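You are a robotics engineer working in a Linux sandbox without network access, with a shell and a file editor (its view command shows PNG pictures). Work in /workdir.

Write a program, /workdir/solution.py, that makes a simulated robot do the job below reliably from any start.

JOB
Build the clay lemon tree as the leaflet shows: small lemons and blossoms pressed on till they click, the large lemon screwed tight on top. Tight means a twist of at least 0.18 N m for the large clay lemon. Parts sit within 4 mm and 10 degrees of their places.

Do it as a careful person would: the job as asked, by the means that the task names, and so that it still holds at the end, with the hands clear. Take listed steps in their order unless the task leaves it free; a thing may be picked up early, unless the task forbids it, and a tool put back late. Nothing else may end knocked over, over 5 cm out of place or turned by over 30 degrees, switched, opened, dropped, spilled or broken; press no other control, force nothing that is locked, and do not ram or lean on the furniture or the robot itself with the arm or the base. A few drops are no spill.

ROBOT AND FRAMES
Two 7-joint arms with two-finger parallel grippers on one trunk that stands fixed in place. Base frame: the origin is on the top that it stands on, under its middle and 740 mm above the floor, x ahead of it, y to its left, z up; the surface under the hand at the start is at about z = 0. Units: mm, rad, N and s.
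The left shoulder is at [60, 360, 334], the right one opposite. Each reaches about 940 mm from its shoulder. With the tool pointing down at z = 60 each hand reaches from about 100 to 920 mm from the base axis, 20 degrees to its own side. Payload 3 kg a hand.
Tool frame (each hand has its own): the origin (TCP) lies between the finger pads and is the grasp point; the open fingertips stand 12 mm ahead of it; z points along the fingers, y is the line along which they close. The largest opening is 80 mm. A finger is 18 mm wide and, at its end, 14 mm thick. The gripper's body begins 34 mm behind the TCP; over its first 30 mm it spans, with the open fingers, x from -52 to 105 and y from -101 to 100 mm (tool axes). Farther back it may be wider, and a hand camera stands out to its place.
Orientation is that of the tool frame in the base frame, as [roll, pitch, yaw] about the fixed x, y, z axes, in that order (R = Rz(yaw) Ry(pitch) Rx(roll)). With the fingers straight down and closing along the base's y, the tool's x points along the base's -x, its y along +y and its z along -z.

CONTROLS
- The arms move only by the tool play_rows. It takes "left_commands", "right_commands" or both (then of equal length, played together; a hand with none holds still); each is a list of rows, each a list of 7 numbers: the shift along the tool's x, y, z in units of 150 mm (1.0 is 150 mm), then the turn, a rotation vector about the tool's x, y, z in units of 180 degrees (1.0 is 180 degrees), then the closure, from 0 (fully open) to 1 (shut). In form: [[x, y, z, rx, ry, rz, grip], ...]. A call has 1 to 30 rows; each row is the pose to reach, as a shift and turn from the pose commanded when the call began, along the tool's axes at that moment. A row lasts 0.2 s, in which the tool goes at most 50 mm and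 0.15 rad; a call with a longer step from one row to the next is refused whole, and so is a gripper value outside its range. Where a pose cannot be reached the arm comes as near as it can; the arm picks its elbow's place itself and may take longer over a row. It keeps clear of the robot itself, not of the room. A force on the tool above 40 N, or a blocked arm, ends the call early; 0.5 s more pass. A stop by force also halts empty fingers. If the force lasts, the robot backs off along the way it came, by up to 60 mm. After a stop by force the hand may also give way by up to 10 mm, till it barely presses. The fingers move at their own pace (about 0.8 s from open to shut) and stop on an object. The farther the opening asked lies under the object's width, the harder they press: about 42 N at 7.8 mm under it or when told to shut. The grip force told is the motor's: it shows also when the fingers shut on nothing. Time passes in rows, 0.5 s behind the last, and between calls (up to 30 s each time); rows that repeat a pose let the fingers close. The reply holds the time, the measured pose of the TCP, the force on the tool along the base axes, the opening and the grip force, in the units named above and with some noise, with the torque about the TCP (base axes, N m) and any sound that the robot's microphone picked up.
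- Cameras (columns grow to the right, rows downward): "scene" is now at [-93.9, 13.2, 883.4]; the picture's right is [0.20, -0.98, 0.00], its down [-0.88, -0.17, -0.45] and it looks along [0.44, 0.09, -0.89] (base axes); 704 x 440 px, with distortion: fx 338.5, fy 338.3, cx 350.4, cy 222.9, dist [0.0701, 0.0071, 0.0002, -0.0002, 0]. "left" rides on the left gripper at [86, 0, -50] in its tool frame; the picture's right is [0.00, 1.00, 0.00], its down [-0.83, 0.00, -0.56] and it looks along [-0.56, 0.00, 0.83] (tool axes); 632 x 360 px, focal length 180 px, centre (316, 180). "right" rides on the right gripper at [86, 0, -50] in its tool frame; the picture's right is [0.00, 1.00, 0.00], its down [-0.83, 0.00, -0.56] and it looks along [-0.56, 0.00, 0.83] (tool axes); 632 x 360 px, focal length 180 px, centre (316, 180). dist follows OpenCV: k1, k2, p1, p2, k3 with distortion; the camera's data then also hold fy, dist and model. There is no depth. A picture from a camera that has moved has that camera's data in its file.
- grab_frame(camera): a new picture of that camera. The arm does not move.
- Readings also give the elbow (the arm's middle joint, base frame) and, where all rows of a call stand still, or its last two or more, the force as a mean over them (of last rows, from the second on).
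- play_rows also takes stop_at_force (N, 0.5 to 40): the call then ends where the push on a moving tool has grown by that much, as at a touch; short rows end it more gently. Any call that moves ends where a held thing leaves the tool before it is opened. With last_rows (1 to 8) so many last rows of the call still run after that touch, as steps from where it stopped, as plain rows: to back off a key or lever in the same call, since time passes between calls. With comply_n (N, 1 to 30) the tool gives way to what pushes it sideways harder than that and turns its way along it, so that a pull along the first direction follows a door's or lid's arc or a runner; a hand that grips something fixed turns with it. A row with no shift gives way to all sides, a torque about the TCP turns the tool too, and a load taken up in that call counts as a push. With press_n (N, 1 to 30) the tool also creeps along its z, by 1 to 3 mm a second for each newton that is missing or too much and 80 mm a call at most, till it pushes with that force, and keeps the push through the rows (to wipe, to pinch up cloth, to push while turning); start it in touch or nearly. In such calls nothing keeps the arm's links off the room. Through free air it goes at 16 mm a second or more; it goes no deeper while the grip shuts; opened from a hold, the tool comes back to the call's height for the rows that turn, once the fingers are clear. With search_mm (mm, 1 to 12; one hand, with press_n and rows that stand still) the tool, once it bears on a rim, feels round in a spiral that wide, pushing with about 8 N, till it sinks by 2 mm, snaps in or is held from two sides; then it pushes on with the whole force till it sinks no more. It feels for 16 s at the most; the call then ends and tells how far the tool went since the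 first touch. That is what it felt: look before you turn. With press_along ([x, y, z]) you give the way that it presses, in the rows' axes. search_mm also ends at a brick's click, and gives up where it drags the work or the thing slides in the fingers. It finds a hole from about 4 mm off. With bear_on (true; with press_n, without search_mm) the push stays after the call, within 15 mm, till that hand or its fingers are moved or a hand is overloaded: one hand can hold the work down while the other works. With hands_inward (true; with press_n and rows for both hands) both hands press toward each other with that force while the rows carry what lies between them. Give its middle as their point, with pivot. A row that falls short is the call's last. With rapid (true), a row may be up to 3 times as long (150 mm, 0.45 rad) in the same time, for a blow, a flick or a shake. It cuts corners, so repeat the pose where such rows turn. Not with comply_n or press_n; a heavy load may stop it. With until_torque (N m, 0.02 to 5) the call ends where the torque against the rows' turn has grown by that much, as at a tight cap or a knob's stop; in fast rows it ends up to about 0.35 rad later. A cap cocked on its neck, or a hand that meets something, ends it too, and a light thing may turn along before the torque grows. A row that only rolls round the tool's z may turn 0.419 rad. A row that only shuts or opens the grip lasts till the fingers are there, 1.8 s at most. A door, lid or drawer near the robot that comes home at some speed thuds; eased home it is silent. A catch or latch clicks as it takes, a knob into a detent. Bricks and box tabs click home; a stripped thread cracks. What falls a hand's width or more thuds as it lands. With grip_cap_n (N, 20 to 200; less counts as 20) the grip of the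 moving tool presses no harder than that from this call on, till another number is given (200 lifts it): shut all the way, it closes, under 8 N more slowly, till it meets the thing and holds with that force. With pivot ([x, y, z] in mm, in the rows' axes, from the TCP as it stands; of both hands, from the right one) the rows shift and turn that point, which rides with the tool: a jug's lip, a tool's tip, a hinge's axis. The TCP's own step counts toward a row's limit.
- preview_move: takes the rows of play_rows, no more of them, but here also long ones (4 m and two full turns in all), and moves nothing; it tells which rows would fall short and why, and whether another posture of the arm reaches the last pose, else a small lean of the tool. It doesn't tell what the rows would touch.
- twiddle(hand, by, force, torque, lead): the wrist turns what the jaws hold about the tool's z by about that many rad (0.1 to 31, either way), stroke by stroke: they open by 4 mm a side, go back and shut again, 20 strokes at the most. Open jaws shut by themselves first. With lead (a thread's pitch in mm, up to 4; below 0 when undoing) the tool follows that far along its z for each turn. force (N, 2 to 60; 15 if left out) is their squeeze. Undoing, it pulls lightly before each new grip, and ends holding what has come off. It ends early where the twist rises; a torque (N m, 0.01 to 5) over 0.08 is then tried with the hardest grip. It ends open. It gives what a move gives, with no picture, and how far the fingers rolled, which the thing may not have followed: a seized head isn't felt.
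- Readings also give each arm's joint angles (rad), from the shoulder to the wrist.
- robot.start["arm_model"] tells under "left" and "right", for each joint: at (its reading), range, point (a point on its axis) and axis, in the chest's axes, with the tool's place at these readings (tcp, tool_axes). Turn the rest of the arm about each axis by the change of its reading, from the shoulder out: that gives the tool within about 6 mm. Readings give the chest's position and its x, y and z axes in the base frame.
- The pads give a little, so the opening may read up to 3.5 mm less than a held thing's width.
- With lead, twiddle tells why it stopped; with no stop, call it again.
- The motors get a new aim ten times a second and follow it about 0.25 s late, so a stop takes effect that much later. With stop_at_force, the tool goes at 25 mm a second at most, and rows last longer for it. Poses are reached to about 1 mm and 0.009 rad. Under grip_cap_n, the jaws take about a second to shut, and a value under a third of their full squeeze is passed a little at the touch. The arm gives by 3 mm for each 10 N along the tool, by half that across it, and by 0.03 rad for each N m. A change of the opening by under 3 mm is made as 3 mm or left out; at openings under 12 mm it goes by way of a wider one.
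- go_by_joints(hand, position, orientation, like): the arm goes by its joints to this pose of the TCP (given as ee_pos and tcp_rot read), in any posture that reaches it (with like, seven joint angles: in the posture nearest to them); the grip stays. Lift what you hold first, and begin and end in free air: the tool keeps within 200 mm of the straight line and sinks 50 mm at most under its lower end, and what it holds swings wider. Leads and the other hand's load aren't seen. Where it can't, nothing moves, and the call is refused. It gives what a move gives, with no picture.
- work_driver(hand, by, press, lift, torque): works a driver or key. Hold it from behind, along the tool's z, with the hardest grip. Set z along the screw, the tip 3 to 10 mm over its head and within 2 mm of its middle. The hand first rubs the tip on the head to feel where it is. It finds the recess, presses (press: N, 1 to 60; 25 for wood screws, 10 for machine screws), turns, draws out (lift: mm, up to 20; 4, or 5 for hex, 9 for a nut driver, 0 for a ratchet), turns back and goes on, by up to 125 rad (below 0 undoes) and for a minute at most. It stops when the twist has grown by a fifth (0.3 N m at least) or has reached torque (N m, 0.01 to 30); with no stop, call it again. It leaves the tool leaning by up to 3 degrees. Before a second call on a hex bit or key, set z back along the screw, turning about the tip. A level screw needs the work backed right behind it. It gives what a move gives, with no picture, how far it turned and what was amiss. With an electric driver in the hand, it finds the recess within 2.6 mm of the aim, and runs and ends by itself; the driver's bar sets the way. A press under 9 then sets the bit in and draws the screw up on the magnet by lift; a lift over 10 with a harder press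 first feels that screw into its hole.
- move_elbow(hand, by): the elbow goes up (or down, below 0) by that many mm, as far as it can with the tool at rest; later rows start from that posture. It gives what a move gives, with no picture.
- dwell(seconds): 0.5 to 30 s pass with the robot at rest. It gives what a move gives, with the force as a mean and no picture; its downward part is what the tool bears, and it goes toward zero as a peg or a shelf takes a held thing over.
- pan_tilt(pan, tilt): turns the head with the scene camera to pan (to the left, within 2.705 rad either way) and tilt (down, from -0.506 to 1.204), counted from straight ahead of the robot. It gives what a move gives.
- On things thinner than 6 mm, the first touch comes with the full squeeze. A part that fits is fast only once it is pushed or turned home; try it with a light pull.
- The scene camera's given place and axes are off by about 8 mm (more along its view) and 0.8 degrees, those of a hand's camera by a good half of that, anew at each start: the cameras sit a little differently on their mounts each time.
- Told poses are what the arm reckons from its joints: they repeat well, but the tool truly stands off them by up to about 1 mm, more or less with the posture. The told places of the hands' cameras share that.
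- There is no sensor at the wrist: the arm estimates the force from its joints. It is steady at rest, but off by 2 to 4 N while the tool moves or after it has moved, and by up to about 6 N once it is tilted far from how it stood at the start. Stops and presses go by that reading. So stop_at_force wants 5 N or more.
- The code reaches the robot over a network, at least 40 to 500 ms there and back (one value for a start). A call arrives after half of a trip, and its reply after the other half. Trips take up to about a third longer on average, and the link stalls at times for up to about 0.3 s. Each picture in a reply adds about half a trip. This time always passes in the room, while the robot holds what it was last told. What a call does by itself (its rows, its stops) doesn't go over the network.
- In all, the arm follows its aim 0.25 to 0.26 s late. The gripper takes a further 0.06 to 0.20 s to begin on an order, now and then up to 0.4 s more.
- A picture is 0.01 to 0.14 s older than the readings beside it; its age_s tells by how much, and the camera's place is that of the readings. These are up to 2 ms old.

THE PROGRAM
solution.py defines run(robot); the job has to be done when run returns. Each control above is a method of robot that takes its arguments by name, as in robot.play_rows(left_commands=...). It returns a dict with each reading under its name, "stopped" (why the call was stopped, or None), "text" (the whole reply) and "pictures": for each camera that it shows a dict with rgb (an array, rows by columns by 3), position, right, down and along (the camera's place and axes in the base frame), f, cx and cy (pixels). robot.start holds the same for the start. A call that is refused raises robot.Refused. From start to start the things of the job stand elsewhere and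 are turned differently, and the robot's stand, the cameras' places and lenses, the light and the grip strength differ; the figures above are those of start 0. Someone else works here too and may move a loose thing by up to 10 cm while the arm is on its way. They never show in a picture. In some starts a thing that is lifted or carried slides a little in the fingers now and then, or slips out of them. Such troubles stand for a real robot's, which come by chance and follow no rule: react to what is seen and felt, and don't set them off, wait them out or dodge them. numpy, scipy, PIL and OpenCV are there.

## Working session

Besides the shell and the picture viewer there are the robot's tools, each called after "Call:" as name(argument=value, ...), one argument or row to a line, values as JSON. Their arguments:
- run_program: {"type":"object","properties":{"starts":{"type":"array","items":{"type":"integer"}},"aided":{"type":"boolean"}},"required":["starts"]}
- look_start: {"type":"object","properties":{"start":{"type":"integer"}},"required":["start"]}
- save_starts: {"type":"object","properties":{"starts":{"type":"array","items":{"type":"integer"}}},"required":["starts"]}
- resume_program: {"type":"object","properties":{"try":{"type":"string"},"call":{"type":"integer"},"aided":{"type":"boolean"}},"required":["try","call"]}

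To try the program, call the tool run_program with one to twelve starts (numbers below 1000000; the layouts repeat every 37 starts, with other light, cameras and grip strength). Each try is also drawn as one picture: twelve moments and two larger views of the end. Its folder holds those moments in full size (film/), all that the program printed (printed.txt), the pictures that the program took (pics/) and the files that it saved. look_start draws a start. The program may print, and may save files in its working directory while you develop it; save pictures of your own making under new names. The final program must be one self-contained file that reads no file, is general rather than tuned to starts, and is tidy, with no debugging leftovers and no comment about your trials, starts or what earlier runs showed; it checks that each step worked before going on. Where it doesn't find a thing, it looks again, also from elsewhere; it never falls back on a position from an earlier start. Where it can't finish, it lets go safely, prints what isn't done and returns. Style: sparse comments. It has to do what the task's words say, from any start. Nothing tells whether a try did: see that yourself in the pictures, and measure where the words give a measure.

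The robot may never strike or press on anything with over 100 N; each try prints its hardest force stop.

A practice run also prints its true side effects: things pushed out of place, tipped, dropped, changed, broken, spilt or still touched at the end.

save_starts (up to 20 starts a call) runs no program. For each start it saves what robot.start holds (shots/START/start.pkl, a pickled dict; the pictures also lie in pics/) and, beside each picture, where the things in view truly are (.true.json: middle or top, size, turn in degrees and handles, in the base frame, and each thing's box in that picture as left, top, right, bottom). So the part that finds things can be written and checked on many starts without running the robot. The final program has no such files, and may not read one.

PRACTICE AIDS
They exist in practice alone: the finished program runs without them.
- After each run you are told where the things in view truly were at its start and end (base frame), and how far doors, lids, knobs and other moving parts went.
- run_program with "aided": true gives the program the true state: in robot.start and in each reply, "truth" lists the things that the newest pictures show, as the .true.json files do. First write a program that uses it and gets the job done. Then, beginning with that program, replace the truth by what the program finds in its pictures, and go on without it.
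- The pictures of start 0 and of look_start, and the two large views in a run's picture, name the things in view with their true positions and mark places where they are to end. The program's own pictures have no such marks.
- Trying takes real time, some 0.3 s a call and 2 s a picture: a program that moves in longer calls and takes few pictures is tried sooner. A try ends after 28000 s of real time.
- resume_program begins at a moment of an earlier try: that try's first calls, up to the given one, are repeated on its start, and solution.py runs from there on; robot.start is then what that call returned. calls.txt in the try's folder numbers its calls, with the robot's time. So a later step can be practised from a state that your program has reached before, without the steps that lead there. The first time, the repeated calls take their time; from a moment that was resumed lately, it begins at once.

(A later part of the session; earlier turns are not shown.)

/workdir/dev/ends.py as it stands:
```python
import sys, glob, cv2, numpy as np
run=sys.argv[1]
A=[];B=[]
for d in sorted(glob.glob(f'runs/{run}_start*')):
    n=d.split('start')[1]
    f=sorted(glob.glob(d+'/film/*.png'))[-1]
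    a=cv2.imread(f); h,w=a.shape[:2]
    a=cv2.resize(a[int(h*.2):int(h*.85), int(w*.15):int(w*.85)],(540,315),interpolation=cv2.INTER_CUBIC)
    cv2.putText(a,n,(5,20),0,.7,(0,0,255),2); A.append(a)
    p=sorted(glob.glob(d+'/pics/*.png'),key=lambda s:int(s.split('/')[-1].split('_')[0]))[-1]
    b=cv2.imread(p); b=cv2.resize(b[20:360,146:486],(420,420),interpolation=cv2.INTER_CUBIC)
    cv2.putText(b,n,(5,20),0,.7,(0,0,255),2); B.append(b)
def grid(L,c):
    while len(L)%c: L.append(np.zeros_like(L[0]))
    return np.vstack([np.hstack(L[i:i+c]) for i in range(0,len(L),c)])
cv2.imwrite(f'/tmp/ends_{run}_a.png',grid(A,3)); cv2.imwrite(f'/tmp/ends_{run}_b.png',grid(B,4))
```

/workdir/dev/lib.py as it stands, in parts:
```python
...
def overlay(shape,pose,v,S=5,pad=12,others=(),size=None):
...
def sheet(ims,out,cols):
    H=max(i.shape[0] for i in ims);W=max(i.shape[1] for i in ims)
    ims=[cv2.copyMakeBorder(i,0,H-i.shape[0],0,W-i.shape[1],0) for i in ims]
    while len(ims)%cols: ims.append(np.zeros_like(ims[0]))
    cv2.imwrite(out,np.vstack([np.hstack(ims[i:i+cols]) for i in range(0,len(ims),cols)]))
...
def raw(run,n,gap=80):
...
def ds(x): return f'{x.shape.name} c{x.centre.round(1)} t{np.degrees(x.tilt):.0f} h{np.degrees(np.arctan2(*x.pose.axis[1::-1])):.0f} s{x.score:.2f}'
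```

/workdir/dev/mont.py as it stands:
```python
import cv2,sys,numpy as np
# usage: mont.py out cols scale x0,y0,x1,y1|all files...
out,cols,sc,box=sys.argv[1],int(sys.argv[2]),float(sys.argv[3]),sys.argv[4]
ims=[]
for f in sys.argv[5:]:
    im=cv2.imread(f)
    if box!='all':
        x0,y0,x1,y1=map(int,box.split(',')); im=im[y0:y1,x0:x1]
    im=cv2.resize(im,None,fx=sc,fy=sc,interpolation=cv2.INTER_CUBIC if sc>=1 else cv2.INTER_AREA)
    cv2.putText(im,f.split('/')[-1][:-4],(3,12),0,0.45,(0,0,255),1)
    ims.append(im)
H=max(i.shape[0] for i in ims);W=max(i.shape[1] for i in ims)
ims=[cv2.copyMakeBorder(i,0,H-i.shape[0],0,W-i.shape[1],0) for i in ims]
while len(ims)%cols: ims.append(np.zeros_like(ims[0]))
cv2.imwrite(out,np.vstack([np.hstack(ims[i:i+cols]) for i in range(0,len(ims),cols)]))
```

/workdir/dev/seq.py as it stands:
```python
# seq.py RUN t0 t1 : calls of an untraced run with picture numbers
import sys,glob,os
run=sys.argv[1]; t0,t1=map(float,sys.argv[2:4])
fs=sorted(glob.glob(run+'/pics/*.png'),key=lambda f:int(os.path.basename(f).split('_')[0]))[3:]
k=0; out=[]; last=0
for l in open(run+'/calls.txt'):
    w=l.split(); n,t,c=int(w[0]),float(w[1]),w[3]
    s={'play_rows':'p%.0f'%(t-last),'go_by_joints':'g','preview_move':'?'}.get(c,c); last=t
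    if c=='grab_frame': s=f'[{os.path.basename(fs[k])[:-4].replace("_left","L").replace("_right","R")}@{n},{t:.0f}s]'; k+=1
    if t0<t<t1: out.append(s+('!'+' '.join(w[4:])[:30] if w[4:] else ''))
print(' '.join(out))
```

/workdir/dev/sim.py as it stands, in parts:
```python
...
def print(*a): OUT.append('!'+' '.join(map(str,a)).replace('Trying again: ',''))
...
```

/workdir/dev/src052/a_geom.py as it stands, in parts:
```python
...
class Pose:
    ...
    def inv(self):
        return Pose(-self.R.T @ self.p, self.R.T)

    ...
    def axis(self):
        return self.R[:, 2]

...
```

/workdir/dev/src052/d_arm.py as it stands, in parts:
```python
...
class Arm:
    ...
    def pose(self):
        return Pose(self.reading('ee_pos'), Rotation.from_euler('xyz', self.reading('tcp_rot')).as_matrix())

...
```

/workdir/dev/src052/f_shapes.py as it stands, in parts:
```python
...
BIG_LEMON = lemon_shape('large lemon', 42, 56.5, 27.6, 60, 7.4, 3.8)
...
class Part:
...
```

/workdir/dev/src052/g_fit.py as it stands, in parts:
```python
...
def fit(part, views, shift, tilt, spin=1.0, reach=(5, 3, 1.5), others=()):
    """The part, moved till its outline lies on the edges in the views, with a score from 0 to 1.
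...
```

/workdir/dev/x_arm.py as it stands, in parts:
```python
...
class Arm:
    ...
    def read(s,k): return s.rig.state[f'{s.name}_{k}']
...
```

Call:
run_program(
  starts=[705,708,710,712,713,714,716,719,723,725,730,737],
)

```text
start 705: the program ran to its end; ended at 1494 s after 875 calls; force stops 0; side effects: none; picture: runs/054_start705/film.png
truly, at the start (base frame, mm): majolica pot middle [309.0, 25.0, 100.0], turned -162.0 degrees; long trunk piece middle [228.0, 406.0, 27.0], turned 92.0 degrees; long trunk piece middle [243.0, 316.0, 27.0], turned -110.0 degrees; short trunk piece middle [213.0, 264.0, 18.0], turned -91.0 degrees; large leafy branch middle [366.0, 291.0, 19.0], turned -91.0 degrees; small leafy branch middle [472.0, -270.0, 19.0], turned -81.0 degrees; small clay lemon middle [183.0, -352.0, 15.0], turned -125.0 degrees; small clay lemon middle [270.0, -178.0, 31.0], turned -90.0 degrees; small clay lemon middle [374.0, -303.0, 25.0], turned -145.0 degrees; small clay lemon middle [304.0, -317.0, 25.0], turned -1.0 degrees; white clay blossom middle [240.0, -121.0, 20.0], turned 126.0 degrees; white clay blossom middle [212.0, -178.0, 20.0], turned -90.0 degrees; white clay blossom middle [212.0, -236.0, 20.0], turned -90.0 degrees; white clay blossom middle [194.0, -283.0, 20.0], turned 101.0 degrees; small clay lemon middle [300.0, -105.0, 25.0], turned 82.0 degrees; small clay lemon middle [328.0, -178.0, 31.0], turned -90.0 degrees
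truly, at the end (base frame, mm): majolica pot middle [309.0, 25.0, 100.0], turned -162.0 degrees; long trunk piece middle [309.0, 25.0, 132.0], turned 7.0 degrees; short trunk piece middle [309.0, 25.0, 177.0], turned 152.0 degrees; large leafy branch middle [309.0, 25.0, 106.0], turned -73.0 degrees; small leafy branch middle [309.0, 25.0, 160.0], turned -73.0 degrees; small clay lemon middle [295.0, 69.0, 181.0], turned 15.0 degrees; small clay lemon middle [277.0, -37.0, 127.0], turned -62.0 degrees; small clay lemon middle [247.0, 57.0, 127.0], turned 134.0 degrees; small clay lemon middle [342.0, 87.0, 127.0], turned 43.0 degrees; white clay blossom middle [380.0, 47.0, 116.0], turned -129.0 degrees; white clay blossom middle [239.0, 3.0, 116.0], turned -61.0 degrees; white clay blossom middle [332.0, -46.0, 116.0], turned -116.0 degrees; white clay blossom middle [287.0, 96.0, 116.0], turned 51.0 degrees; small clay lemon middle [323.0, -19.0, 181.0], turned -76.0 degrees; small clay lemon middle [371.0, -7.0, 127.0], turned -166.0 degrees; small clay lemon middle [265.0, 11.0, 181.0], turned -121.0 degrees
The lemon tree is built.

start 708: the program ran to its end; ended at 1205 s after 697 calls; force stops 0; side effects: none; picture: runs/054_start708/film.png
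truly, at the start (base frame, mm): majolica pot middle [292.0, 45.0, 100.0], turned 87.0 degrees; long trunk piece middle [227.0, 451.0, 18.0], turned 135.0 degrees; long trunk piece middle [280.0, 443.0, 11.0], turned 177.0 degrees; short trunk piece middle [216.0, 274.0, 18.0], turned -90.0 degrees; large leafy branch middle [368.0, 303.0, 19.0], turned -90.0 degrees; small leafy branch middle [436.0, -295.0, 19.0], turned -161.0 degrees; small clay lemon middle [270.0, -120.0, 31.0], turned -90.0 degrees; small clay lemon middle [222.0, -192.0, 25.0], turned -177.0 degrees; small clay lemon middle [311.0, -231.0, 25.0], turned -152.0 degrees; small clay lemon middle [270.0, -294.0, 31.0], turned -90.0 degrees; white clay blossom middle [194.0, -85.0, 20.0], turned -92.0 degrees; white clay blossom middle [377.0, -157.0, 20.0], turned 11.0 degrees; white clay blossom middle [212.0, -236.0, 20.0], turned -90.0 degrees; white clay blossom middle [193.0, -283.0, 20.0], turned 12.0 degrees; small clay lemon middle [328.0, -120.0, 31.0], turned -90.0 degrees; small clay lemon middle [328.0, -178.0, 31.0], turned -90.0 degrees
truly, at the end (base frame, mm): majolica pot middle [292.0, 45.0, 100.0], turned 87.0 degrees; short trunk piece middle [291.0, 45.0, 177.0], turned -78.0 degrees; large leafy branch middle [292.0, 45.0, 106.0], turned -93.0 degrees; small leafy branch middle [292.0, 45.0, 160.0], turned 177.0 degrees; small clay lemon middle [339.0, -8.0, 127.0], turned -105.0 degrees; small clay lemon middle [295.0, 91.0, 181.0], turned -91.0 degrees; small clay lemon middle [246.0, 48.0, 181.0], turned 14.0 degrees; small clay lemon middle [240.0, -2.0, 127.0], turned 164.0 degrees; white clay blossom middle [297.0, 119.0, 116.0], turned 0.0 degrees; white clay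 blossom middle [366.0, 40.0, 116.0], turned -34.0 degrees; white clay blossom middle [218.0, 49.0, 116.0], turned 43.0 degrees; white clay blossom middle [288.0, -29.0, 116.0], turned -80.0 degrees; small clay lemon middle [345.0, 91.0, 127.0], turned -135.0 degrees; small clay lemon middle [246.0, 97.0, 127.0], turned 150.0 degrees; small clay lemon middle [289.0, -1.0, 181.0], turned -76.0 degrees; small clay lemon middle [338.0, 42.0, 181.0], turned 29.0 degrees
The lemon tree is built.

start 710: the program ran to its end; ended at 1953 s after 1008 calls; force stops 0; side effects: none; picture: runs/054_start710/film.png
truly, at the start (base frame, mm): majolica pot middle [313.0, 47.0, 100.0], turned 31.0 degrees; long trunk piece middle [306.0, 453.0, 18.0], turned 86.0 degrees; long trunk piece middle [239.0, 312.0, 27.0], turned -15.0 degrees; short trunk piece middle [235.0, 368.0, 18.0], turned 167.0 degrees; large leafy branch middle [362.0, 293.0, 19.0], turned -93.0 degrees; small leafy branch middle [424.0, -304.0, 19.0], turned 89.0 degrees; small clay lemon middle [254.0, -120.0, 31.0], turned -88.0 degrees; small clay lemon middle [255.0, -178.0, 31.0], turned -88.0 degrees; small clay lemon middle [298.0, -298.0, 25.0], turned -19.0 degrees; small clay lemon middle [444.0, -183.0, 25.0], turned 89.0 degrees; white clay blossom middle [173.0, -111.0, 20.0], turned -112.0 degrees; white clay blossom middle [197.0, -180.0, 20.0], turned -88.0 degrees; white clay blossom middle [199.0, -238.0, 20.0], turned -88.0 degrees; white clay blossom middle [175.0, -291.0, 20.0], turned 167.0 degrees; small clay lemon middle [444.0, -114.0, 25.0], turned -88.0 degrees; small clay lemon middle [315.0, -210.0, 25.0], turned -5.0 degrees
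truly, at the end (base frame, mm): majolica pot middle [313.0, 47.0, 100.0], turned 31.0 degrees; long trunk piece middle [313.0, 46.0, 132.0], turned -50.0 degrees; short trunk piece middle [313.0, 47.0, 177.0], turned 106.0 degrees; large leafy branch middle [314.0, 47.0, 106.0], turned -59.0 degrees; small leafy branch middle [313.0, 47.0, 160.0], turned 31.0 degrees; small clay lemon middle [382.0, 30.0, 127.0], turned -44.0 degrees; small clay lemon middle [297.0, -21.0, 127.0], turned -29.0 degrees; small clay lemon middle [337.0, 7.0, 181.0], turned -61.0 degrees; small clay lemon middle [274.0, 23.0, 181.0], turned -15.0 degrees; white clay blossom middle [377.0, 85.0, 116.0], turned 0.0 degrees; white clay blossom middle [276.0, 110.0, 116.0], turned 14.0 degrees; white clay blossom middle [250.0, 8.0, 116.0], turned -43.0 degrees; white clay blossom middle [352.0, -17.0, 116.0], turned 67.0 degrees; small clay lemon middle [290.0, 86.0, 181.0], turned 60.0 degrees; small clay lemon middle [353.0, 70.0, 181.0], turned 14.0 degrees; small clay lemon middle [246.0, 64.0, 127.0], turned -44.0 degrees
Trying again: the small branch did not come up
Trying again: the small branch did not come up
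Trying again: the large lemon did not stay on the tree
The lemon tree is built.

start 712: the program ran to its end; ended at 1229 s after 692 calls; force stops 0; side effects: none; picture: runs/054_start712/film.png
truly, at the start (base frame, mm): majolica pot middle [340.0, 37.0, 100.0], turned -27.0 degrees; long trunk piece middle [285.0, 447.0, 18.0], turned 99.0 degrees; long trunk piece middle [242.0, 334.0, 27.0], turned -22.0 degrees; short trunk piece middle [224.0, 290.0, 18.0], turned -67.0 degrees; large leafy branch middle [368.0, 303.0, 19.0], turned -90.0 degrees; small leafy branch middle [363.0, -317.0, 19.0], turned -6.0 degrees; small clay lemon middle [260.0, -115.0, 31.0], turned -91.0 degrees; small clay lemon middle [260.0, -173.0, 31.0], turned -91.0 degrees; small clay lemon middle [385.0, -196.0, 25.0], turned 70.0 degrees; small clay lemon middle [258.0, -289.0, 31.0], turned -91.0 degrees; white clay blossom middle [202.0, -115.0, 20.0], turned -91.0 degrees; white clay blossom middle [451.0, -256.0, 20.0], turned 88.0 degrees; white clay blossom middle [201.0, -230.0, 20.0], turned -91.0 degrees; white clay blossom middle [200.0, -288.0, 20.0], turned -91.0 degrees; small clay lemon middle [318.0, -116.0, 31.0], turned -91.0 degrees; small clay lemon middle [318.0, -174.0, 31.0], turned -91.0 degrees
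truly, at the end (base frame, mm): majolica pot middle [340.0, 37.0, 100.0], turned -27.0 degrees; short trunk piece middle [340.0, 37.0, 177.0], turned 32.0 degrees; large leafy branch middle [341.0, 38.0, 106.0], turned -117.0 degrees; small leafy branch middle [340.0, 37.0, 160.0], turned -27.0 degrees; small clay lemon middle [408.0, 59.0, 127.0], turned -76.0 degrees; small clay lemon middle [363.0, -29.0, 127.0], turned -46.0 degrees; small clay lemon middle [362.0, 78.0, 181.0], turned 44.0 degrees; small clay lemon middle [319.0, 104.0, 127.0], turned -151.0 degrees; white clay blossom middle [275.0, 71.0, 116.0], turned 45.0 degrees; white clay blossom middle [374.0, 104.0, 116.0], turned 174.0 degrees; white clay blossom middle [407.0, 4.0, 116.0], turned -30.0 degrees; white clay blossom middle [307.0, -28.0, 116.0], turned -178.0 degrees; small clay lemon middle [381.0, 16.0, 181.0], turned -60.0 degrees; small clay lemon middle [274.0, 16.0, 127.0], turned 15.0 degrees; small clay lemon middle [319.0, -3.0, 181.0], turned 134.0 degrees; small clay lemon middle [300.0, 59.0, 181.0], turned 75.0 degrees
The lemon tree is built.

start 713: the program ran to its end; ended at 1741 s after 937 calls; force stops 0; side effects: none; picture: runs/054_start713/film.png
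truly, at the start (base frame, mm): majolica pot middle [303.0, 85.0, 100.0], turned -83.0 degrees; long trunk piece middle [199.0, 386.0, 27.0], turned -168.0 degrees; short trunk piece middle [186.0, 322.0, 18.0], turned -29.0 degrees; large leafy branch middle [321.0, 322.0, 19.0], turned -5.0 degrees; small leafy branch middle [415.0, -303.0, 19.0], turned 35.0 degrees; small clay lemon middle [104.0, -81.0, 15.0], turned -166.0 degrees; small clay lemon middle [220.0, -178.0, 31.0], turned -90.0 degrees; small clay lemon middle [220.0, -236.0, 31.0], turned -90.0 degrees; small clay lemon middle [277.0, -218.0, 25.0], turned 142.0 degrees; white clay blossom middle [162.0, -120.0, 20.0], turned -90.0 degrees; white clay blossom middle [141.0, -170.0, 20.0], turned -55.0 degrees; white clay blossom middle [162.0, -236.0, 20.0], turned -90.0 degrees; white clay blossom middle [164.0, -317.0, 20.0], turned 9.0 degrees; small clay lemon middle [251.0, -108.0, 25.0], turned -20.0 degrees; small clay lemon middle [397.0, -132.0, 25.0], turned 126.0 degrees; small clay lemon middle [336.0, -120.0, 31.0], turned -90.0 degrees
truly, at the end (base frame, mm): majolica pot middle [303.0, 85.0, 100.0], turned -83.0 degrees; long trunk piece middle [304.0, 85.0, 78.0], turned -85.0 degrees; long trunk piece middle [303.0, 85.0, 132.0], turned 149.0 degrees; short trunk piece middle [303.0, 86.0, 177.0], turned 128.0 degrees; large leafy branch middle [304.0, 85.0, 106.0], turned 7.0 degrees; small leafy branch middle [303.0, 86.0, 160.0], turned -173.0 degrees; small clay lemon middle [298.0, 131.0, 181.0], turned 120.0 degrees; small clay lemon middle [347.0, 140.0, 127.0], turned -105.0 degrees; small clay lemon middle [359.0, 41.0, 127.0], turned -16.0 degrees; small clay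 lemon middle [349.0, 91.0, 181.0], turned -31.0 degrees; white clay blossom middle [377.0, 93.0, 116.0], turned 3.0 degrees; white clay blossom middle [230.0, 76.0, 116.0], turned -166.0 degrees; white clay blossom middle [312.0, 11.0, 116.0], turned -88.0 degrees; white clay blossom middle [295.0, 159.0, 116.0], turned 56.0 degrees; small clay lemon middle [308.0, 40.0, 181.0], turned -76.0 degrees; small clay lemon middle [257.0, 80.0, 181.0], turned -151.0 degrees
Trying again: the blossom did not come up
The lemon tree is built.

start 714: the program ran to its end; ended at 1368 s after 809 calls; force stops 0; side effects: none; picture: runs/054_start714/film.png
truly, at the start (base frame, mm): majolica pot middle [287.0, 55.0, 100.0], turned -132.0 degrees; long trunk piece middle [257.0, 413.0, 27.0], turned 85.0 degrees; long trunk piece middle [216.0, 332.0, 27.0], turned -90.0 degrees; short trunk piece middle [216.0, 274.0, 18.0], turned -90.0 degrees; large leafy branch middle [422.0, 367.0, 19.0], turned -89.0 degrees; small leafy branch middle [380.0, -287.0, 19.0], turned -73.0 degrees; small clay lemon middle [104.0, -54.0, 15.0], turned 25.0 degrees; small clay lemon middle [256.0, -167.0, 31.0], turned -87.0 degrees; small clay lemon middle [259.0, -225.0, 31.0], turned -87.0 degrees; small clay lemon middle [255.0, -308.0, 25.0], turned -159.0 degrees; white clay blossom middle [195.0, -112.0, 20.0], turned -87.0 degrees; white clay blossom middle [198.0, -170.0, 20.0], turned -87.0 degrees; white clay blossom middle [201.0, -228.0, 20.0], turned -87.0 degrees; white clay blossom middle [203.0, -286.0, 20.0], turned -87.0 degrees; small clay lemon middle [311.0, -107.0, 31.0], turned -87.0 degrees; small clay lemon middle [314.0, -165.0, 31.0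], turned -87.0 degrees
truly, at the end (base frame, mm): majolica pot middle [338.0, 51.0, 100.0], turned -129.0 degrees; long trunk piece middle [339.0, 51.0, 78.0], turned 104.0 degrees; long trunk piece middle [339.0, 51.0, 132.0], turned 67.0 degrees; short trunk piece middle [339.0, 50.0, 177.0], turned -129.0 degrees; large leafy branch middle [339.0, 50.0, 106.0], turned -129.0 degrees; small leafy branch middle [339.0, 51.0, 160.0], turned 51.0 degrees; small clay lemon middle [310.0, 15.0, 181.0], turned 119.0 degrees; small clay lemon middle [345.0, -20.0, 127.0], turned -73.0 degrees; small clay lemon middle [269.0, 43.0, 127.0], turned -88.0 degrees; small clay lemon middle [368.0, 86.0, 181.0], turned -135.0 degrees; white clay blossom middle [292.0, -7.0, 116.0], turned 14.0 degrees; white clay blossom middle [281.0, 97.0, 116.0], turned -150.0 degrees; white clay blossom middle [386.0, 107.0, 116.0], turned -15.0 degrees; white clay blossom middle [396.0, 3.0, 116.0], turned -75.0 degrees; small clay lemon middle [374.0, 22.0, 181.0], turned -179.0 degrees; small clay lemon middle [332.0, 120.0, 127.0], turned -73.0 degrees
Trying again: the tree has been moved
The lemon tree is built.

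start 716: the program ran to its end; ended at 1105 s after 653 calls; force stops 0; side effects: none; picture: runs/054_start716/film.png
truly, at the start (base frame, mm): majolica pot middle [359.0, -35.0, 100.0], turned 30.0 degrees; long trunk piece middle [279.0, 272.0, 27.0], turned 155.0 degrees; long trunk piece middle [266.0, 232.0, 27.0], turned -90.0 degrees; short trunk piece middle [266.0, 174.0, 18.0], turned -90.0 degrees; large leafy branch middle [417.0, 226.0, 19.0], turned -15.0 degrees; small leafy branch middle [448.0, -371.0, 19.0], turned -90.0 degrees; small clay lemon middle [320.0, -220.0, 31.0], turned -90.0 degrees; small clay lemon middle [320.0, -278.0, 31.0], turned -90.0 degrees; small clay lemon middle [320.0, -336.0, 31.0], turned -90.0 degrees; small clay lemon middle [320.0, -424.0, 24.0], turned -123.0 degrees; white clay blossom middle [235.0, -213.0, 20.0], turned -69.0 degrees; white clay blossom middle [262.0, -278.0, 20.0], turned -90.0 degrees; white clay blossom middle [533.0, -355.0, 11.0], turned 81.0 degrees; white clay blossom middle [237.0, -400.0, 20.0], turned 179.0 degrees; small clay lemon middle [378.0, -220.0, 31.0], turned -90.0 degrees; small clay lemon middle [378.0, -278.0, 31.0], turned -90.0 degrees
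truly, at the end (base frame, mm): majolica pot middle [359.0, -36.0, 100.0], turned 31.0 degrees; long trunk piece middle [359.0, -36.0, 132.0], turned 110.0 degrees; short trunk piece middle [358.0, -36.0, 177.0], turned -165.0 degrees; large leafy branch middle [359.0, -36.0, 106.0], turned -60.0 degrees; small leafy branch middle [359.0, -36.0, 160.0], turned 30.0 degrees; small clay lemon middle [341.0, -103.0, 127.0], turned -77.0 degrees; small clay lemon middle [292.0, -17.0, 127.0], turned -92.0 degrees; small clay lemon middle [378.0, 32.0, 127.0], turned -106.0 degrees; small clay lemon middle [336.0, 4.0, 181.0], turned 121.0 degrees; white clay blossom middle [295.0, -72.0, 116.0], turned -151.0 degrees; white clay blossom middle [396.0, -100.0, 116.0], turned -92.0 degrees; white clay blossom middle [424.0, 1.0, 116.0], turned 142.0 degrees; white clay blossom middle [323.0, 29.0, 116.0], turned -145.0 degrees; small clay lemon middle [427.0, -54.0, 127.0], turned -31.0 degrees; small clay lemon middle [382.0, -76.0, 181.0], turned 0.0 degrees; small clay lemon middle [319.0, -59.0, 181.0], turned -120.0 degrees
The lemon tree is built.

start 719: the program ran to its end; ended at 1485 s after 803 calls; force stops 0; side effects: none; picture: runs/054_start719/film.png
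truly, at the start (base frame, mm): majolica pot middle [325.0, 35.0, 100.0], turned 142.0 degrees; long trunk piece middle [281.0, 451.0, 18.0], turned -87.0 degrees; long trunk piece middle [217.0, 317.0, 27.0], turned -90.0 degrees; short trunk piece middle [236.0, 458.0, 9.0], turned 162.0 degrees; large leafy branch middle [369.0, 287.0, 19.0], turned -90.0 degrees; small leafy branch middle [436.0, -291.0, 19.0], turned -68.0 degrees; small clay lemon middle [243.0, -361.0, 15.0], turned -115.0 degrees; small clay lemon middle [255.0, -163.0, 31.0], turned -92.0 degrees; small clay lemon middle [331.0, -218.0, 25.0], turned 62.0 degrees; small clay lemon middle [428.0, -140.0, 25.0], turned 161.0 degrees; white clay blossom middle [199.0, -104.0, 20.0], turned -92.0 degrees; white clay blossom middle [255.0, -268.0, 20.0], turned 109.0 degrees; white clay blossom middle [196.0, -220.0, 20.0], turned -92.0 degrees; white clay blossom middle [187.0, -170.0, 20.0], turned 76.0 degrees; small clay lemon middle [315.0, -107.0, 31.0], turned -92.0 degrees; small clay lemon middle [313.0, -165.0, 31.0], turned -92.0 degrees
truly, at the end (base frame, mm): majolica pot middle [325.0, 35.0, 100.0], turned 142.0 degrees; short trunk piece middle [325.0, 35.0, 177.0], turned 123.0 degrees; large leafy branch middle [325.0, 35.0, 106.0], turned -39.0 degrees; small leafy branch middle [325.0, 35.0, 160.0], turned -129.0 degrees; small clay lemon middle [290.0, 64.0, 181.0], turned -136.0 degrees; small clay lemon middle [395.0, 43.0, 127.0], turned -76.0 degrees; small clay lemon middle [297.0, 0.0, 181.0], turned 14.0 degrees; small clay lemon middle [354.0, 71.0, 181.0], turned 75.0 degrees; white clay blossom middle [372.0, 93.0, 116.0], turned 18.0 degrees; white clay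 blossom middle [279.0, -23.0, 116.0], turned 158.0 degrees; white clay blossom middle [383.0, -12.0, 116.0], turned -76.0 degrees; white clay blossom middle [268.0, 81.0, 116.0], turned 69.0 degrees; small clay lemon middle [361.0, 7.0, 181.0], turned -77.0 degrees; small clay lemon middle [333.0, -35.0, 127.0], turned -137.0 degrees; small clay lemon middle [318.0, 104.0, 127.0], turned -92.0 degrees; small clay lemon middle [256.0, 27.0, 127.0], turned -92.0 degrees
Trying again: the long trunk piece is not where it was
The lemon tree is built.

start 723: the program ran to its end; ended at 1299 s after 731 calls; force stops 0; side effects: none; picture: runs/054_start723/film.png
truly, at the start (base frame, mm): majolica pot middle [428.0, -109.0, 100.0], turned 32.0 degrees; long trunk piece middle [266.0, 240.0, 27.0], turned -90.0 degrees; long trunk piece middle [266.0, 182.0, 27.0], turned -90.0 degrees; short trunk piece middle [266.0, 124.0, 18.0], turned -90.0 degrees; large leafy branch middle [409.0, 193.0, 19.0], turned 105.0 degrees; small leafy branch middle [468.0, -453.0, 19.0], turned 176.0 degrees; small clay lemon middle [320.0, -270.0, 31.0], turned -90.0 degrees; small clay lemon middle [320.0, -328.0, 31.0], turned -90.0 degrees; small clay lemon middle [492.0, -302.0, 25.0], turned -23.0 degrees; small clay lemon middle [320.0, -444.0, 31.0], turned -90.0 degrees; white clay blossom middle [253.0, -232.0, 20.0], turned 70.0 degrees; white clay blossom middle [221.0, -333.0, 10.0], turned 105.0 degrees; white clay blossom middle [262.0, -386.0, 20.0], turned -90.0 degrees; small clay lemon middle [498.0, -237.0, 25.0], turned 84.0 degrees; small clay lemon middle [378.0, -328.0, 31.0], turned -90.0 degrees; small clay lemon middle [436.0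, -270.0, 31.0], turned -90.0 degrees
truly, at the end (base frame, mm): majolica pot middle [428.0, -109.0, 100.0], turned 32.0 degrees; short trunk piece middle [428.0, -109.0, 177.0], turned -74.0 degrees; large leafy branch middle [428.0, -109.0, 106.0], turned 32.0 degrees; small leafy branch middle [428.0, -109.0, 160.0], turned -148.0 degrees; small clay lemon middle [413.0, -177.0, 127.0], turned -120.0 degrees; small clay lemon middle [360.0, -93.0, 127.0], turned -135.0 degrees; small clay lemon middle [467.0, -85.0, 181.0], turned 15.0 degrees; small clay lemon middle [497.0, -124.0, 127.0], turned 105.0 degrees; white clay blossom middle [491.0, -69.0, 116.0], turned 70.0 degrees; white clay blossom middle [389.0, -46.0, 116.0], turned -134.0 degrees; white clay blossom middle [468.0, -172.0, 116.0], turned -59.0 degrees; white clay blossom middle [366.0, -148.0, 116.0], turned 109.0 degrees; small clay lemon middle [389.0, -133.0, 181.0], turned 165.0 degrees; small clay lemon middle [452.0, -148.0, 181.0], turned -134.0 degrees; small clay lemon middle [404.0, -70.0, 181.0], turned -90.0 degrees; small clay lemon middle [444.0, -41.0, 127.0], turned 91.0 degrees
The lemon tree is built.

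start 725: the program ran to its end; ended at 1462 s after 762 calls; force stops 0; side effects: none; picture: runs/054_start725/film.png
truly, at the start (base frame, mm): majolica pot middle [282.0, 53.0, 100.0], turned 15.0 degrees; long trunk piece middle [243.0, 442.0, 18.0], turned -107.0 degrees; long trunk piece middle [235.0, 349.0, 27.0], turned 16.0 degrees; short trunk piece middle [299.0, 456.0, 9.0], turned 101.0 degrees; large leafy branch middle [358.0, 272.0, 19.0], turned -88.0 degrees; small leafy branch middle [367.0, -282.0, 19.0], turned -3.0 degrees; small clay lemon middle [431.0, -35.0, 16.0], turned 79.0 degrees; small clay lemon middle [452.0, -322.0, 25.0], turned -167.0 degrees; small clay lemon middle [270.0, -236.0, 31.0], turned -90.0 degrees; small clay lemon middle [270.0, -294.0, 31.0], turned -90.0 degrees; white clay blossom middle [207.0, -100.0, 20.0], turned 106.0 degrees; white clay blossom middle [203.0, -184.0, 20.0], turned -30.0 degrees; white clay blossom middle [272.0, -167.0, 20.0], turned 93.0 degrees; white clay blossom middle [200.0, -315.0, 20.0], turned -172.0 degrees; small clay lemon middle [287.0, -115.0, 25.0], turned -71.0 degrees; small clay lemon middle [455.0, -190.0, 25.0], turned -86.0 degrees
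truly, at the end (base frame, mm): majolica pot middle [282.0, 53.0, 100.0], turned 15.0 degrees; long trunk piece middle [282.0, 53.0, 132.0], turned -74.0 degrees; short trunk piece middle [282.0, 53.0, 177.0], turned 165.0 degrees; large leafy branch middle [283.0, 53.0, 106.0], turned -75.0 degrees; small leafy branch middle [282.0, 53.0, 160.0], turned 15.0 degrees; small clay lemon middle [270.0, 97.0, 181.0], turned -105.0 degrees; small clay lemon middle [222.0, 88.0, 127.0], turned 60.0 degrees; small clay lemon middle [247.0, -7.0, 127.0], turned 179.0 degrees; small clay lemon middle [343.0, 18.0, 127.0], turned -165.0 degrees; white clay blossom middle [211.0, 34.0, 116.0], turned 99.0 degrees; white clay blossom middle [354.0, 72.0, 116.0], turned -122.0 degrees; white clay blossom middle [302.0, -18.0, 116.0], turned 69.0 degrees; white clay blossom middle [264.0, 125.0, 116.0], turned 126.0 degrees; small clay lemon middle [238.0, 41.0, 181.0], turned -150.0 degrees; small clay lemon middle [327.0, 65.0, 181.0], turned 30.0 degrees; small clay lemon middle [318.0, 114.0, 127.0], turned -105.0 degrees
Trying again: the long trunk piece is not where it was
The lemon tree is built.

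start 730: the program ran to its end; ended at 1751 s after 929 calls; force stops 0; side effects: none; picture: runs/054_start730/film.png
truly, at the start (base frame, mm): majolica pot middle [344.0, 41.0, 100.0], turned -20.0 degrees; long trunk piece middle [376.0, 417.0, 27.0], turned 31.0 degrees; long trunk piece middle [252.0, 458.0, 11.0], turned 175.0 degrees; short trunk piece middle [219.0, 295.0, 18.0], turned 178.0 degrees; large leafy branch middle [368.0, 303.0, 19.0], turned -90.0 degrees; small leafy branch middle [481.0, -268.0, 18.0], turned 177.0 degrees; small clay lemon middle [270.0, -120.0, 31.0], turned -90.0 degrees; small clay lemon middle [270.0, -178.0, 31.0], turned -90.0 degrees; small clay lemon middle [340.0, -233.0, 25.0], turned 52.0 degrees; small clay lemon middle [252.0, -307.0, 25.0], turned 145.0 degrees; white clay blossom middle [201.0, -29.0, 11.0], turned -146.0 degrees; white clay blossom middle [317.0, -129.0, 20.0], turned -7.0 degrees; white clay blossom middle [385.0, -289.0, 20.0], turned -23.0 degrees; white clay blossom middle [189.0, -300.0, 20.0], turned 41.0 degrees; small clay lemon middle [436.0, -92.0, 25.0], turned -61.0 degrees; small clay lemon middle [328.0, -178.0, 31.0], turned -90.0 degrees
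truly, at the end (base frame, mm): majolica pot middle [345.0, 41.0, 100.0], turned -20.0 degrees; long trunk piece middle [344.0, 42.0, 132.0], turned -30.0 degrees; short trunk piece middle [344.0, 41.0, 177.0], turned 81.0 degrees; large leafy branch middle [345.0, 41.0, 106.0], turned -110.0 degrees; small leafy branch middle [345.0, 41.0, 160.0], turned 160.0 degrees; small clay lemon middle [408.0, 70.0, 127.0], turned -75.0 degrees; small clay lemon middle [281.0, 11.0, 127.0], turned -45.0 degrees; small clay lemon middle [360.0, 84.0, 181.0], turned 45.0 degrees; small clay lemon middle [301.0, 57.0, 181.0], turned -135.0 degrees; white clay blossom middle [319.0, -29.0, 116.0], turned -146.0 degrees; white clay blossom middle [370.0, 110.0, 116.0], turned 0.0 degrees; white clay blossom middle [414.0, 16.0, 116.0], turned 120.0 degrees; white clay blossom middle [275.0, 66.0, 116.0], turned -33.0 degrees; small clay lemon middle [388.0, 25.0, 181.0], turned -75.0 degrees; small clay lemon middle [315.0, 104.0, 127.0], turned -119.0 degrees; small clay lemon middle [374.0, -23.0, 127.0], turned -75.0 degrees
Trying again: move stopped: stopped (right hand): the held thing left the tool; the commanded pose is now the measured one
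Trying again: the small lemon did not click
The lemon tree is built.

start 737: the program ran to its end; ended at 1683 s after 995 calls; force stops 0; side effects: none; picture: runs/054_start737/film.png
truly, at the start (base frame, mm): majolica pot middle [341.0, -135.0, 100.0], turned -1.0 degrees; long trunk piece middle [266.0, 240.0, 27.0], turned -90.0 degrees; long trunk piece middle [306.0, 172.0, 27.0], turned -81.0 degrees; short trunk piece middle [306.0, 218.0, 18.0], turned 80.0 degrees; large leafy branch middle [418.0, 153.0, 19.0], turned -90.0 degrees; small leafy branch middle [434.0, -463.0, 19.0], turned 7.0 degrees; small clay lemon middle [241.0, -242.0, 25.0], turned -60.0 degrees; small clay lemon middle [388.0, -359.0, 25.0], turned 76.0 degrees; small clay lemon middle [320.0, -386.0, 31.0], turned -90.0 degrees; small clay lemon middle [320.0, -444.0, 31.0], turned -90.0 degrees; white clay blossom middle [374.0, -256.0, 20.0], turned -24.0 degrees; white clay blossom middle [262.0, -328.0, 20.0], turned -90.0 degrees; white clay blossom middle [262.0, -386.0, 20.0], turned -90.0 degrees; white clay blossom middle [235.0, -470.0, 20.0], turned -87.0 degrees; small clay lemon middle [495.0, -248.0, 25.0], turned -152.0 degrees; small clay lemon middle [511.0, -325.0, 25.0], turned 121.0 degrees
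truly, at the end (base frame, mm): majolica pot middle [341.0, -135.0, 100.0], turned -1.0 degrees; long trunk piece middle [340.0, -135.0, 132.0], turned 148.0 degrees; short trunk piece middle [341.0, -135.0, 177.0], turned 0.0 degrees; large leafy branch middle [341.0, -135.0, 106.0], turned -91.0 degrees; small leafy branch middle [341.0, -135.0, 160.0], turned 89.0 degrees; small clay lemon middle [341.0, -181.0, 181.0], turned -60.0 degrees; small clay lemon middle [387.0, -136.0, 181.0], turned -15.0 degrees; small clay lemon middle [392.0, -87.0, 127.0], turned -60.0 degrees; small clay lemon middle [390.0, -186.0, 127.0], turned 149.0 degrees; white clay blossom middle [343.0, -61.0, 116.0], turned 87.0 degrees; white clay blossom middle [340.0, -209.0, 116.0], turned -88.0 degrees; white clay blossom middle [415.0, -137.0, 116.0], turned 179.0 degrees; white clay blossom middle [267.0, -134.0, 116.0], turned 28.0 degrees; small clay lemon middle [342.0, -89.0, 181.0], turned 45.0 degrees; small clay lemon middle [295.0, -134.0, 181.0], turned 134.0 degrees; small clay lemon middle [293.0, -85.0, 127.0], turned -77.0 degrees
Trying again: the blossom is not where it was
Trying again: the blossom is not where it was
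Trying again: the small branch did not come up
Trying again: move stopped: stopped (right hand): the held thing left the tool; the commanded pose is now the measured one
The lemon tree is built.
```

```bash
cd /workdir; python dev/ends.py 054; python -c "
import cv2
a=cv2.imread('/tmp/ends_054_a.png');b=cv2.imread('/tmp/ends_054_b.png')
cv2.imwrite('/tmp/ends_054_a.png',cv2.resize(a,None,fx=.7,fy=.7,interpolation=cv2.INTER_AREA));cv2.imwrite('/tmp/ends_054_b.png',cv2.resize(b,None,fx=.7,fy=.7,interpolation=cv2.INTER_AREA))"; python dev/seq.py runs/054_start710 1480 2000 | sed 's/@[0-9]*,/,/g; s/\(g \)\+/g /g; s/ p1 \[/[/g' | fold -w 220; echo; python dev/seq.py runs/054_start714 140 330 | sed 's/@[0-9]*,/,/g; s/\(g \)\+/g /g; s/ p1 \[/[/g' | fold -w 220
```

```text
g ?[873R,1486s] p2 p2 p1 p2[879R,1494s] g[883R,1500s] g[886R,1507s] g[889R,1510s] g[892R,1516s] g[896R,1519s] g[899R,1524s] p2 g[904R,1533s] g[907R,1536s] g[910R,1542s] g[913R,1549s] g[920R,1562s] p2 g[925L,1571s] g[928L
,1574s] g[932L,1584s] g[940L,1598s] g[944L,1603s] p4 g[948L,1612s] g[951L,1615s] g[955L,1624s] g[964L,1640s] g[967L,1645s] p1 g[972R,1653s] g[975R,1656s] g[978R,1661s] g[981R,1668s] g[988R,1681s] g[994R,1693s] g[1000R,17
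06s] g[1006R,1723s] g[1011R,1734s] p4 g ?[1018R,1748s] p3 p2 p3 g ?[1026R,1765s] p4 p2 p2 p3 g[1034R,1778s] g[1037R,1784s] p3 g ?[1043R,1793s] p3 p2 p3 g ?[1051R,1808s] p2 p2 p1 p1 p3 p1 p2[1060R,1822s] p2 g ? p3 twiddle
 twiddle twiddle p1 p2[1073R,1949s] g

g[125L,144s] g[128L,148s] g p2 [134R,178s] g[139R,185s] p4 g ?[147R,197s] p3 p2 p2 g ?[156R,208s] g ?[161R,214s] p3 p1 p1 p1 g[169R,225s] g[172R,227s] g[176R,232s] g[179R,238s] g[187R,248s] p1 g[192L,255s] g[200L,266s] g
[209L,278s] g[212L,282s] g p2 [218R,312s] g[221R,318s] p10 g
```

View /tmp/ends_054_a.png

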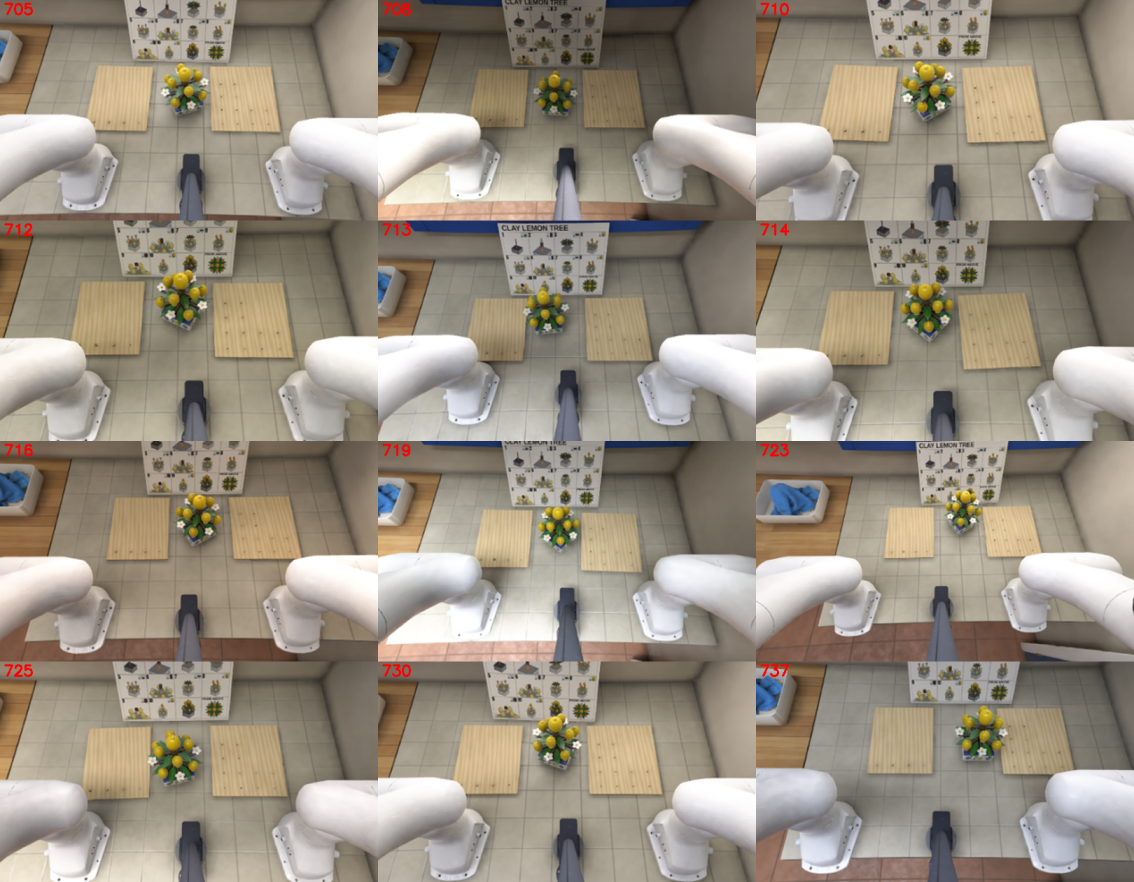

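View /tmp/ends_054_b.png

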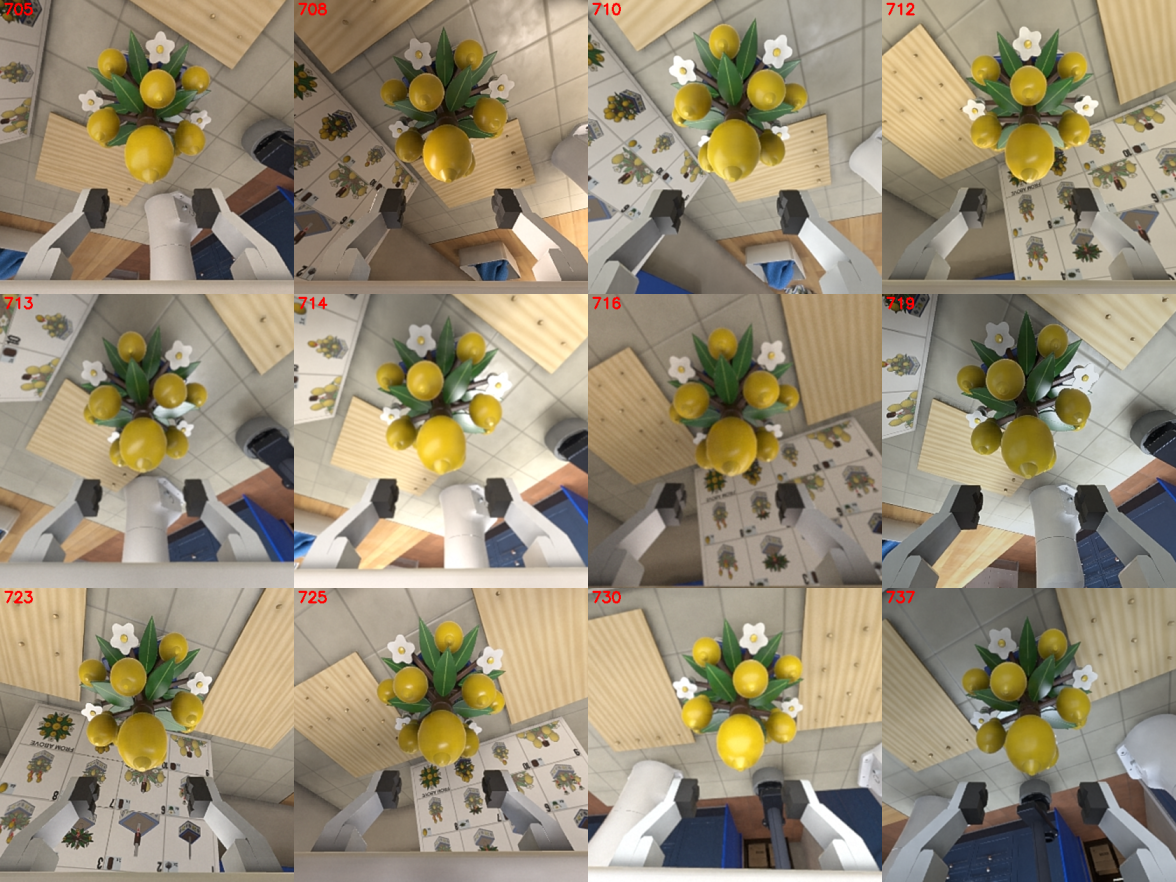

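```bash
cd /workdir/runs && python /workdir/dev/mont.py /tmp/m.png 3 0.75 all 054_start710/pics/873_right.png 054_start710/pics/879_right.png 054_start710/pics/886_right.png 054_start710/pics/1000_right.png 054_start710/pics/1018_right.png 054_start710/pics/1051_right.png 054_start714/pics/147_right.png 054_start714/pics/156_right.png 054_start714/pics/161_right.png; cd ..; python dev/seq.py runs/054_start710 1400 1490 | sed 's/@[0-9]*,/,/g; s/\(g \)\+/g /g; s/ p1 \[/[/g' | fold -w 220
```

```text
g[825R,1406s] g[828R,1414s] p2 g ?[834R,1422s] p3 p2 p3 g ?[842R,1436s] p2 p3 p1 p2[849R,1446s] p3 g[854R,1455s] g[858R,1461s] p2 g ?[864R,1471s] p3 p2 p3 g ?[873R,1486s] p2
```

View /tmp/m.png

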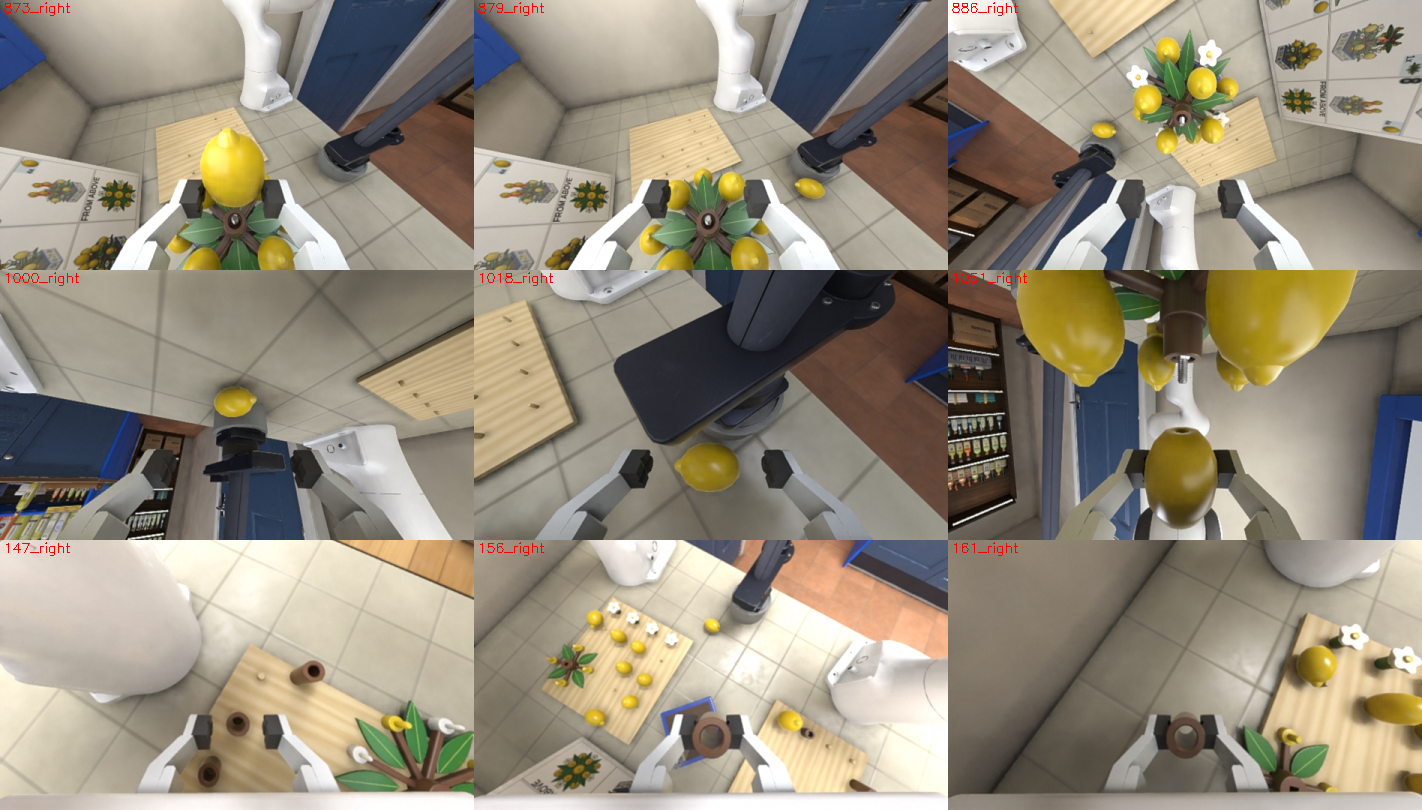

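```bash
cd /workdir; grep -n "BIG_LEMON =" -A3 src/f_shapes.py; sed -n '/^def lemon/,/^$/p' src/f_shapes.py; sed -n '/^def fit(/,/^$/p' src/g_fit.py | head -12; cat > dev/t_top.py <<'E'
exec(open('/workdir/dev/lib.py').read())
run='/workdir/runs/054_start710'
v=raw(run,873,40); w=raw(run,879,49)
print('tool',v.tool.p.round(1),v.tool.axis.round(2),'after',w.tool.p.round(1))
exp=Part(BIG_LEMON,Pose((313,47,225)))
print('expected in tool',(v.tool.inv()@exp.centre).round(1))
ims=[overlay(BIG_LEMON,exp.pose,v,size=330)]
for sp,tl in((3,0.01),(6,0.01),(6,0.4)):
    f=fit(exp,[v],sp,tl,0.03,(9,7,4,2.5,1.5)); print(ds(f),'mouth',f.pose.p.round(1),(v.tool.inv()@f.centre).round(1)); 
ims.append(overlay(BIG_LEMON,f.pose,v,size=330))
for n in (854,858,864):
    im=raw(run,n).rgb[:,:,::-1]; ims.append(cv2.resize(im[80:300,206:426],(330,330),interpolation=cv2.INTER_CUBIC))
sheet(ims,'/tmp/m.png',5)
E
python dev/t_top.py
```

```text
111:BIG_LEMON = lemon_shape('large lemon', 42, 56.5, 27.6, 60, 7.4, 3.8)
112-LONG_TRUNK, SHORT_TRUNK = trunk_shape('long trunk piece', 36), trunk_shape('short trunk piece', 18)
113-BLOSSOM = blossom_shape()
114-BIG_BRANCH = branch_shape('large branch',
def lemon_shape(name, width, length, waist, height, nub, hole):
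    tip = [(nub * 1.2, height - nub * 1.6), (nub * 0.85, height - nub * 0.6), (nub * 0.4, height)]
    pieces = [('yellow', oval(width / 2, length / 2, waist, 0, waist + length / 2)), ('yellow', lathe(tip, sides=12)),
              ('dark', lathe([(hole, 0)], sides=12))]
    cover = np.vstack([balls(Z * waist, width / 2),
                       balls([Z * (waist + k * length / 6) for k in (-1, 1)], width * 0.43),
                       balls(Z * (height - nub), nub)])
    return Shape(name, pieces, cover, waist, width, height, (0, 85))

def fit(part, views, shift, tilt, spin=1.0, reach=(5, 3, 1.5), others=()):
    """The part, moved till its outline lies on the edges in the views, with a score from 0 to 1.

tool [314.   46.7 253.5] [-0.35 -0.9  -0.25] after [313.5  46.7 253.6]
expected in tool [-0.8  1.1  0.3]
large lemon c[306.8  31.6 261.3] t0 h-74 s0.45 mouth [306.7  31.8 233.7] [11.8  1.1 14.2]
large lemon c[306.8  31.6 261.3] t0 h-78 s0.44 mouth [306.7  31.7 233.7] [11.8  1.  14.2]
large lemon c[305.7  28.1 261.7] t60 h78 s0.53 mouth [300.5   4.7 248.1] [13.1  0.7 17.6]
```

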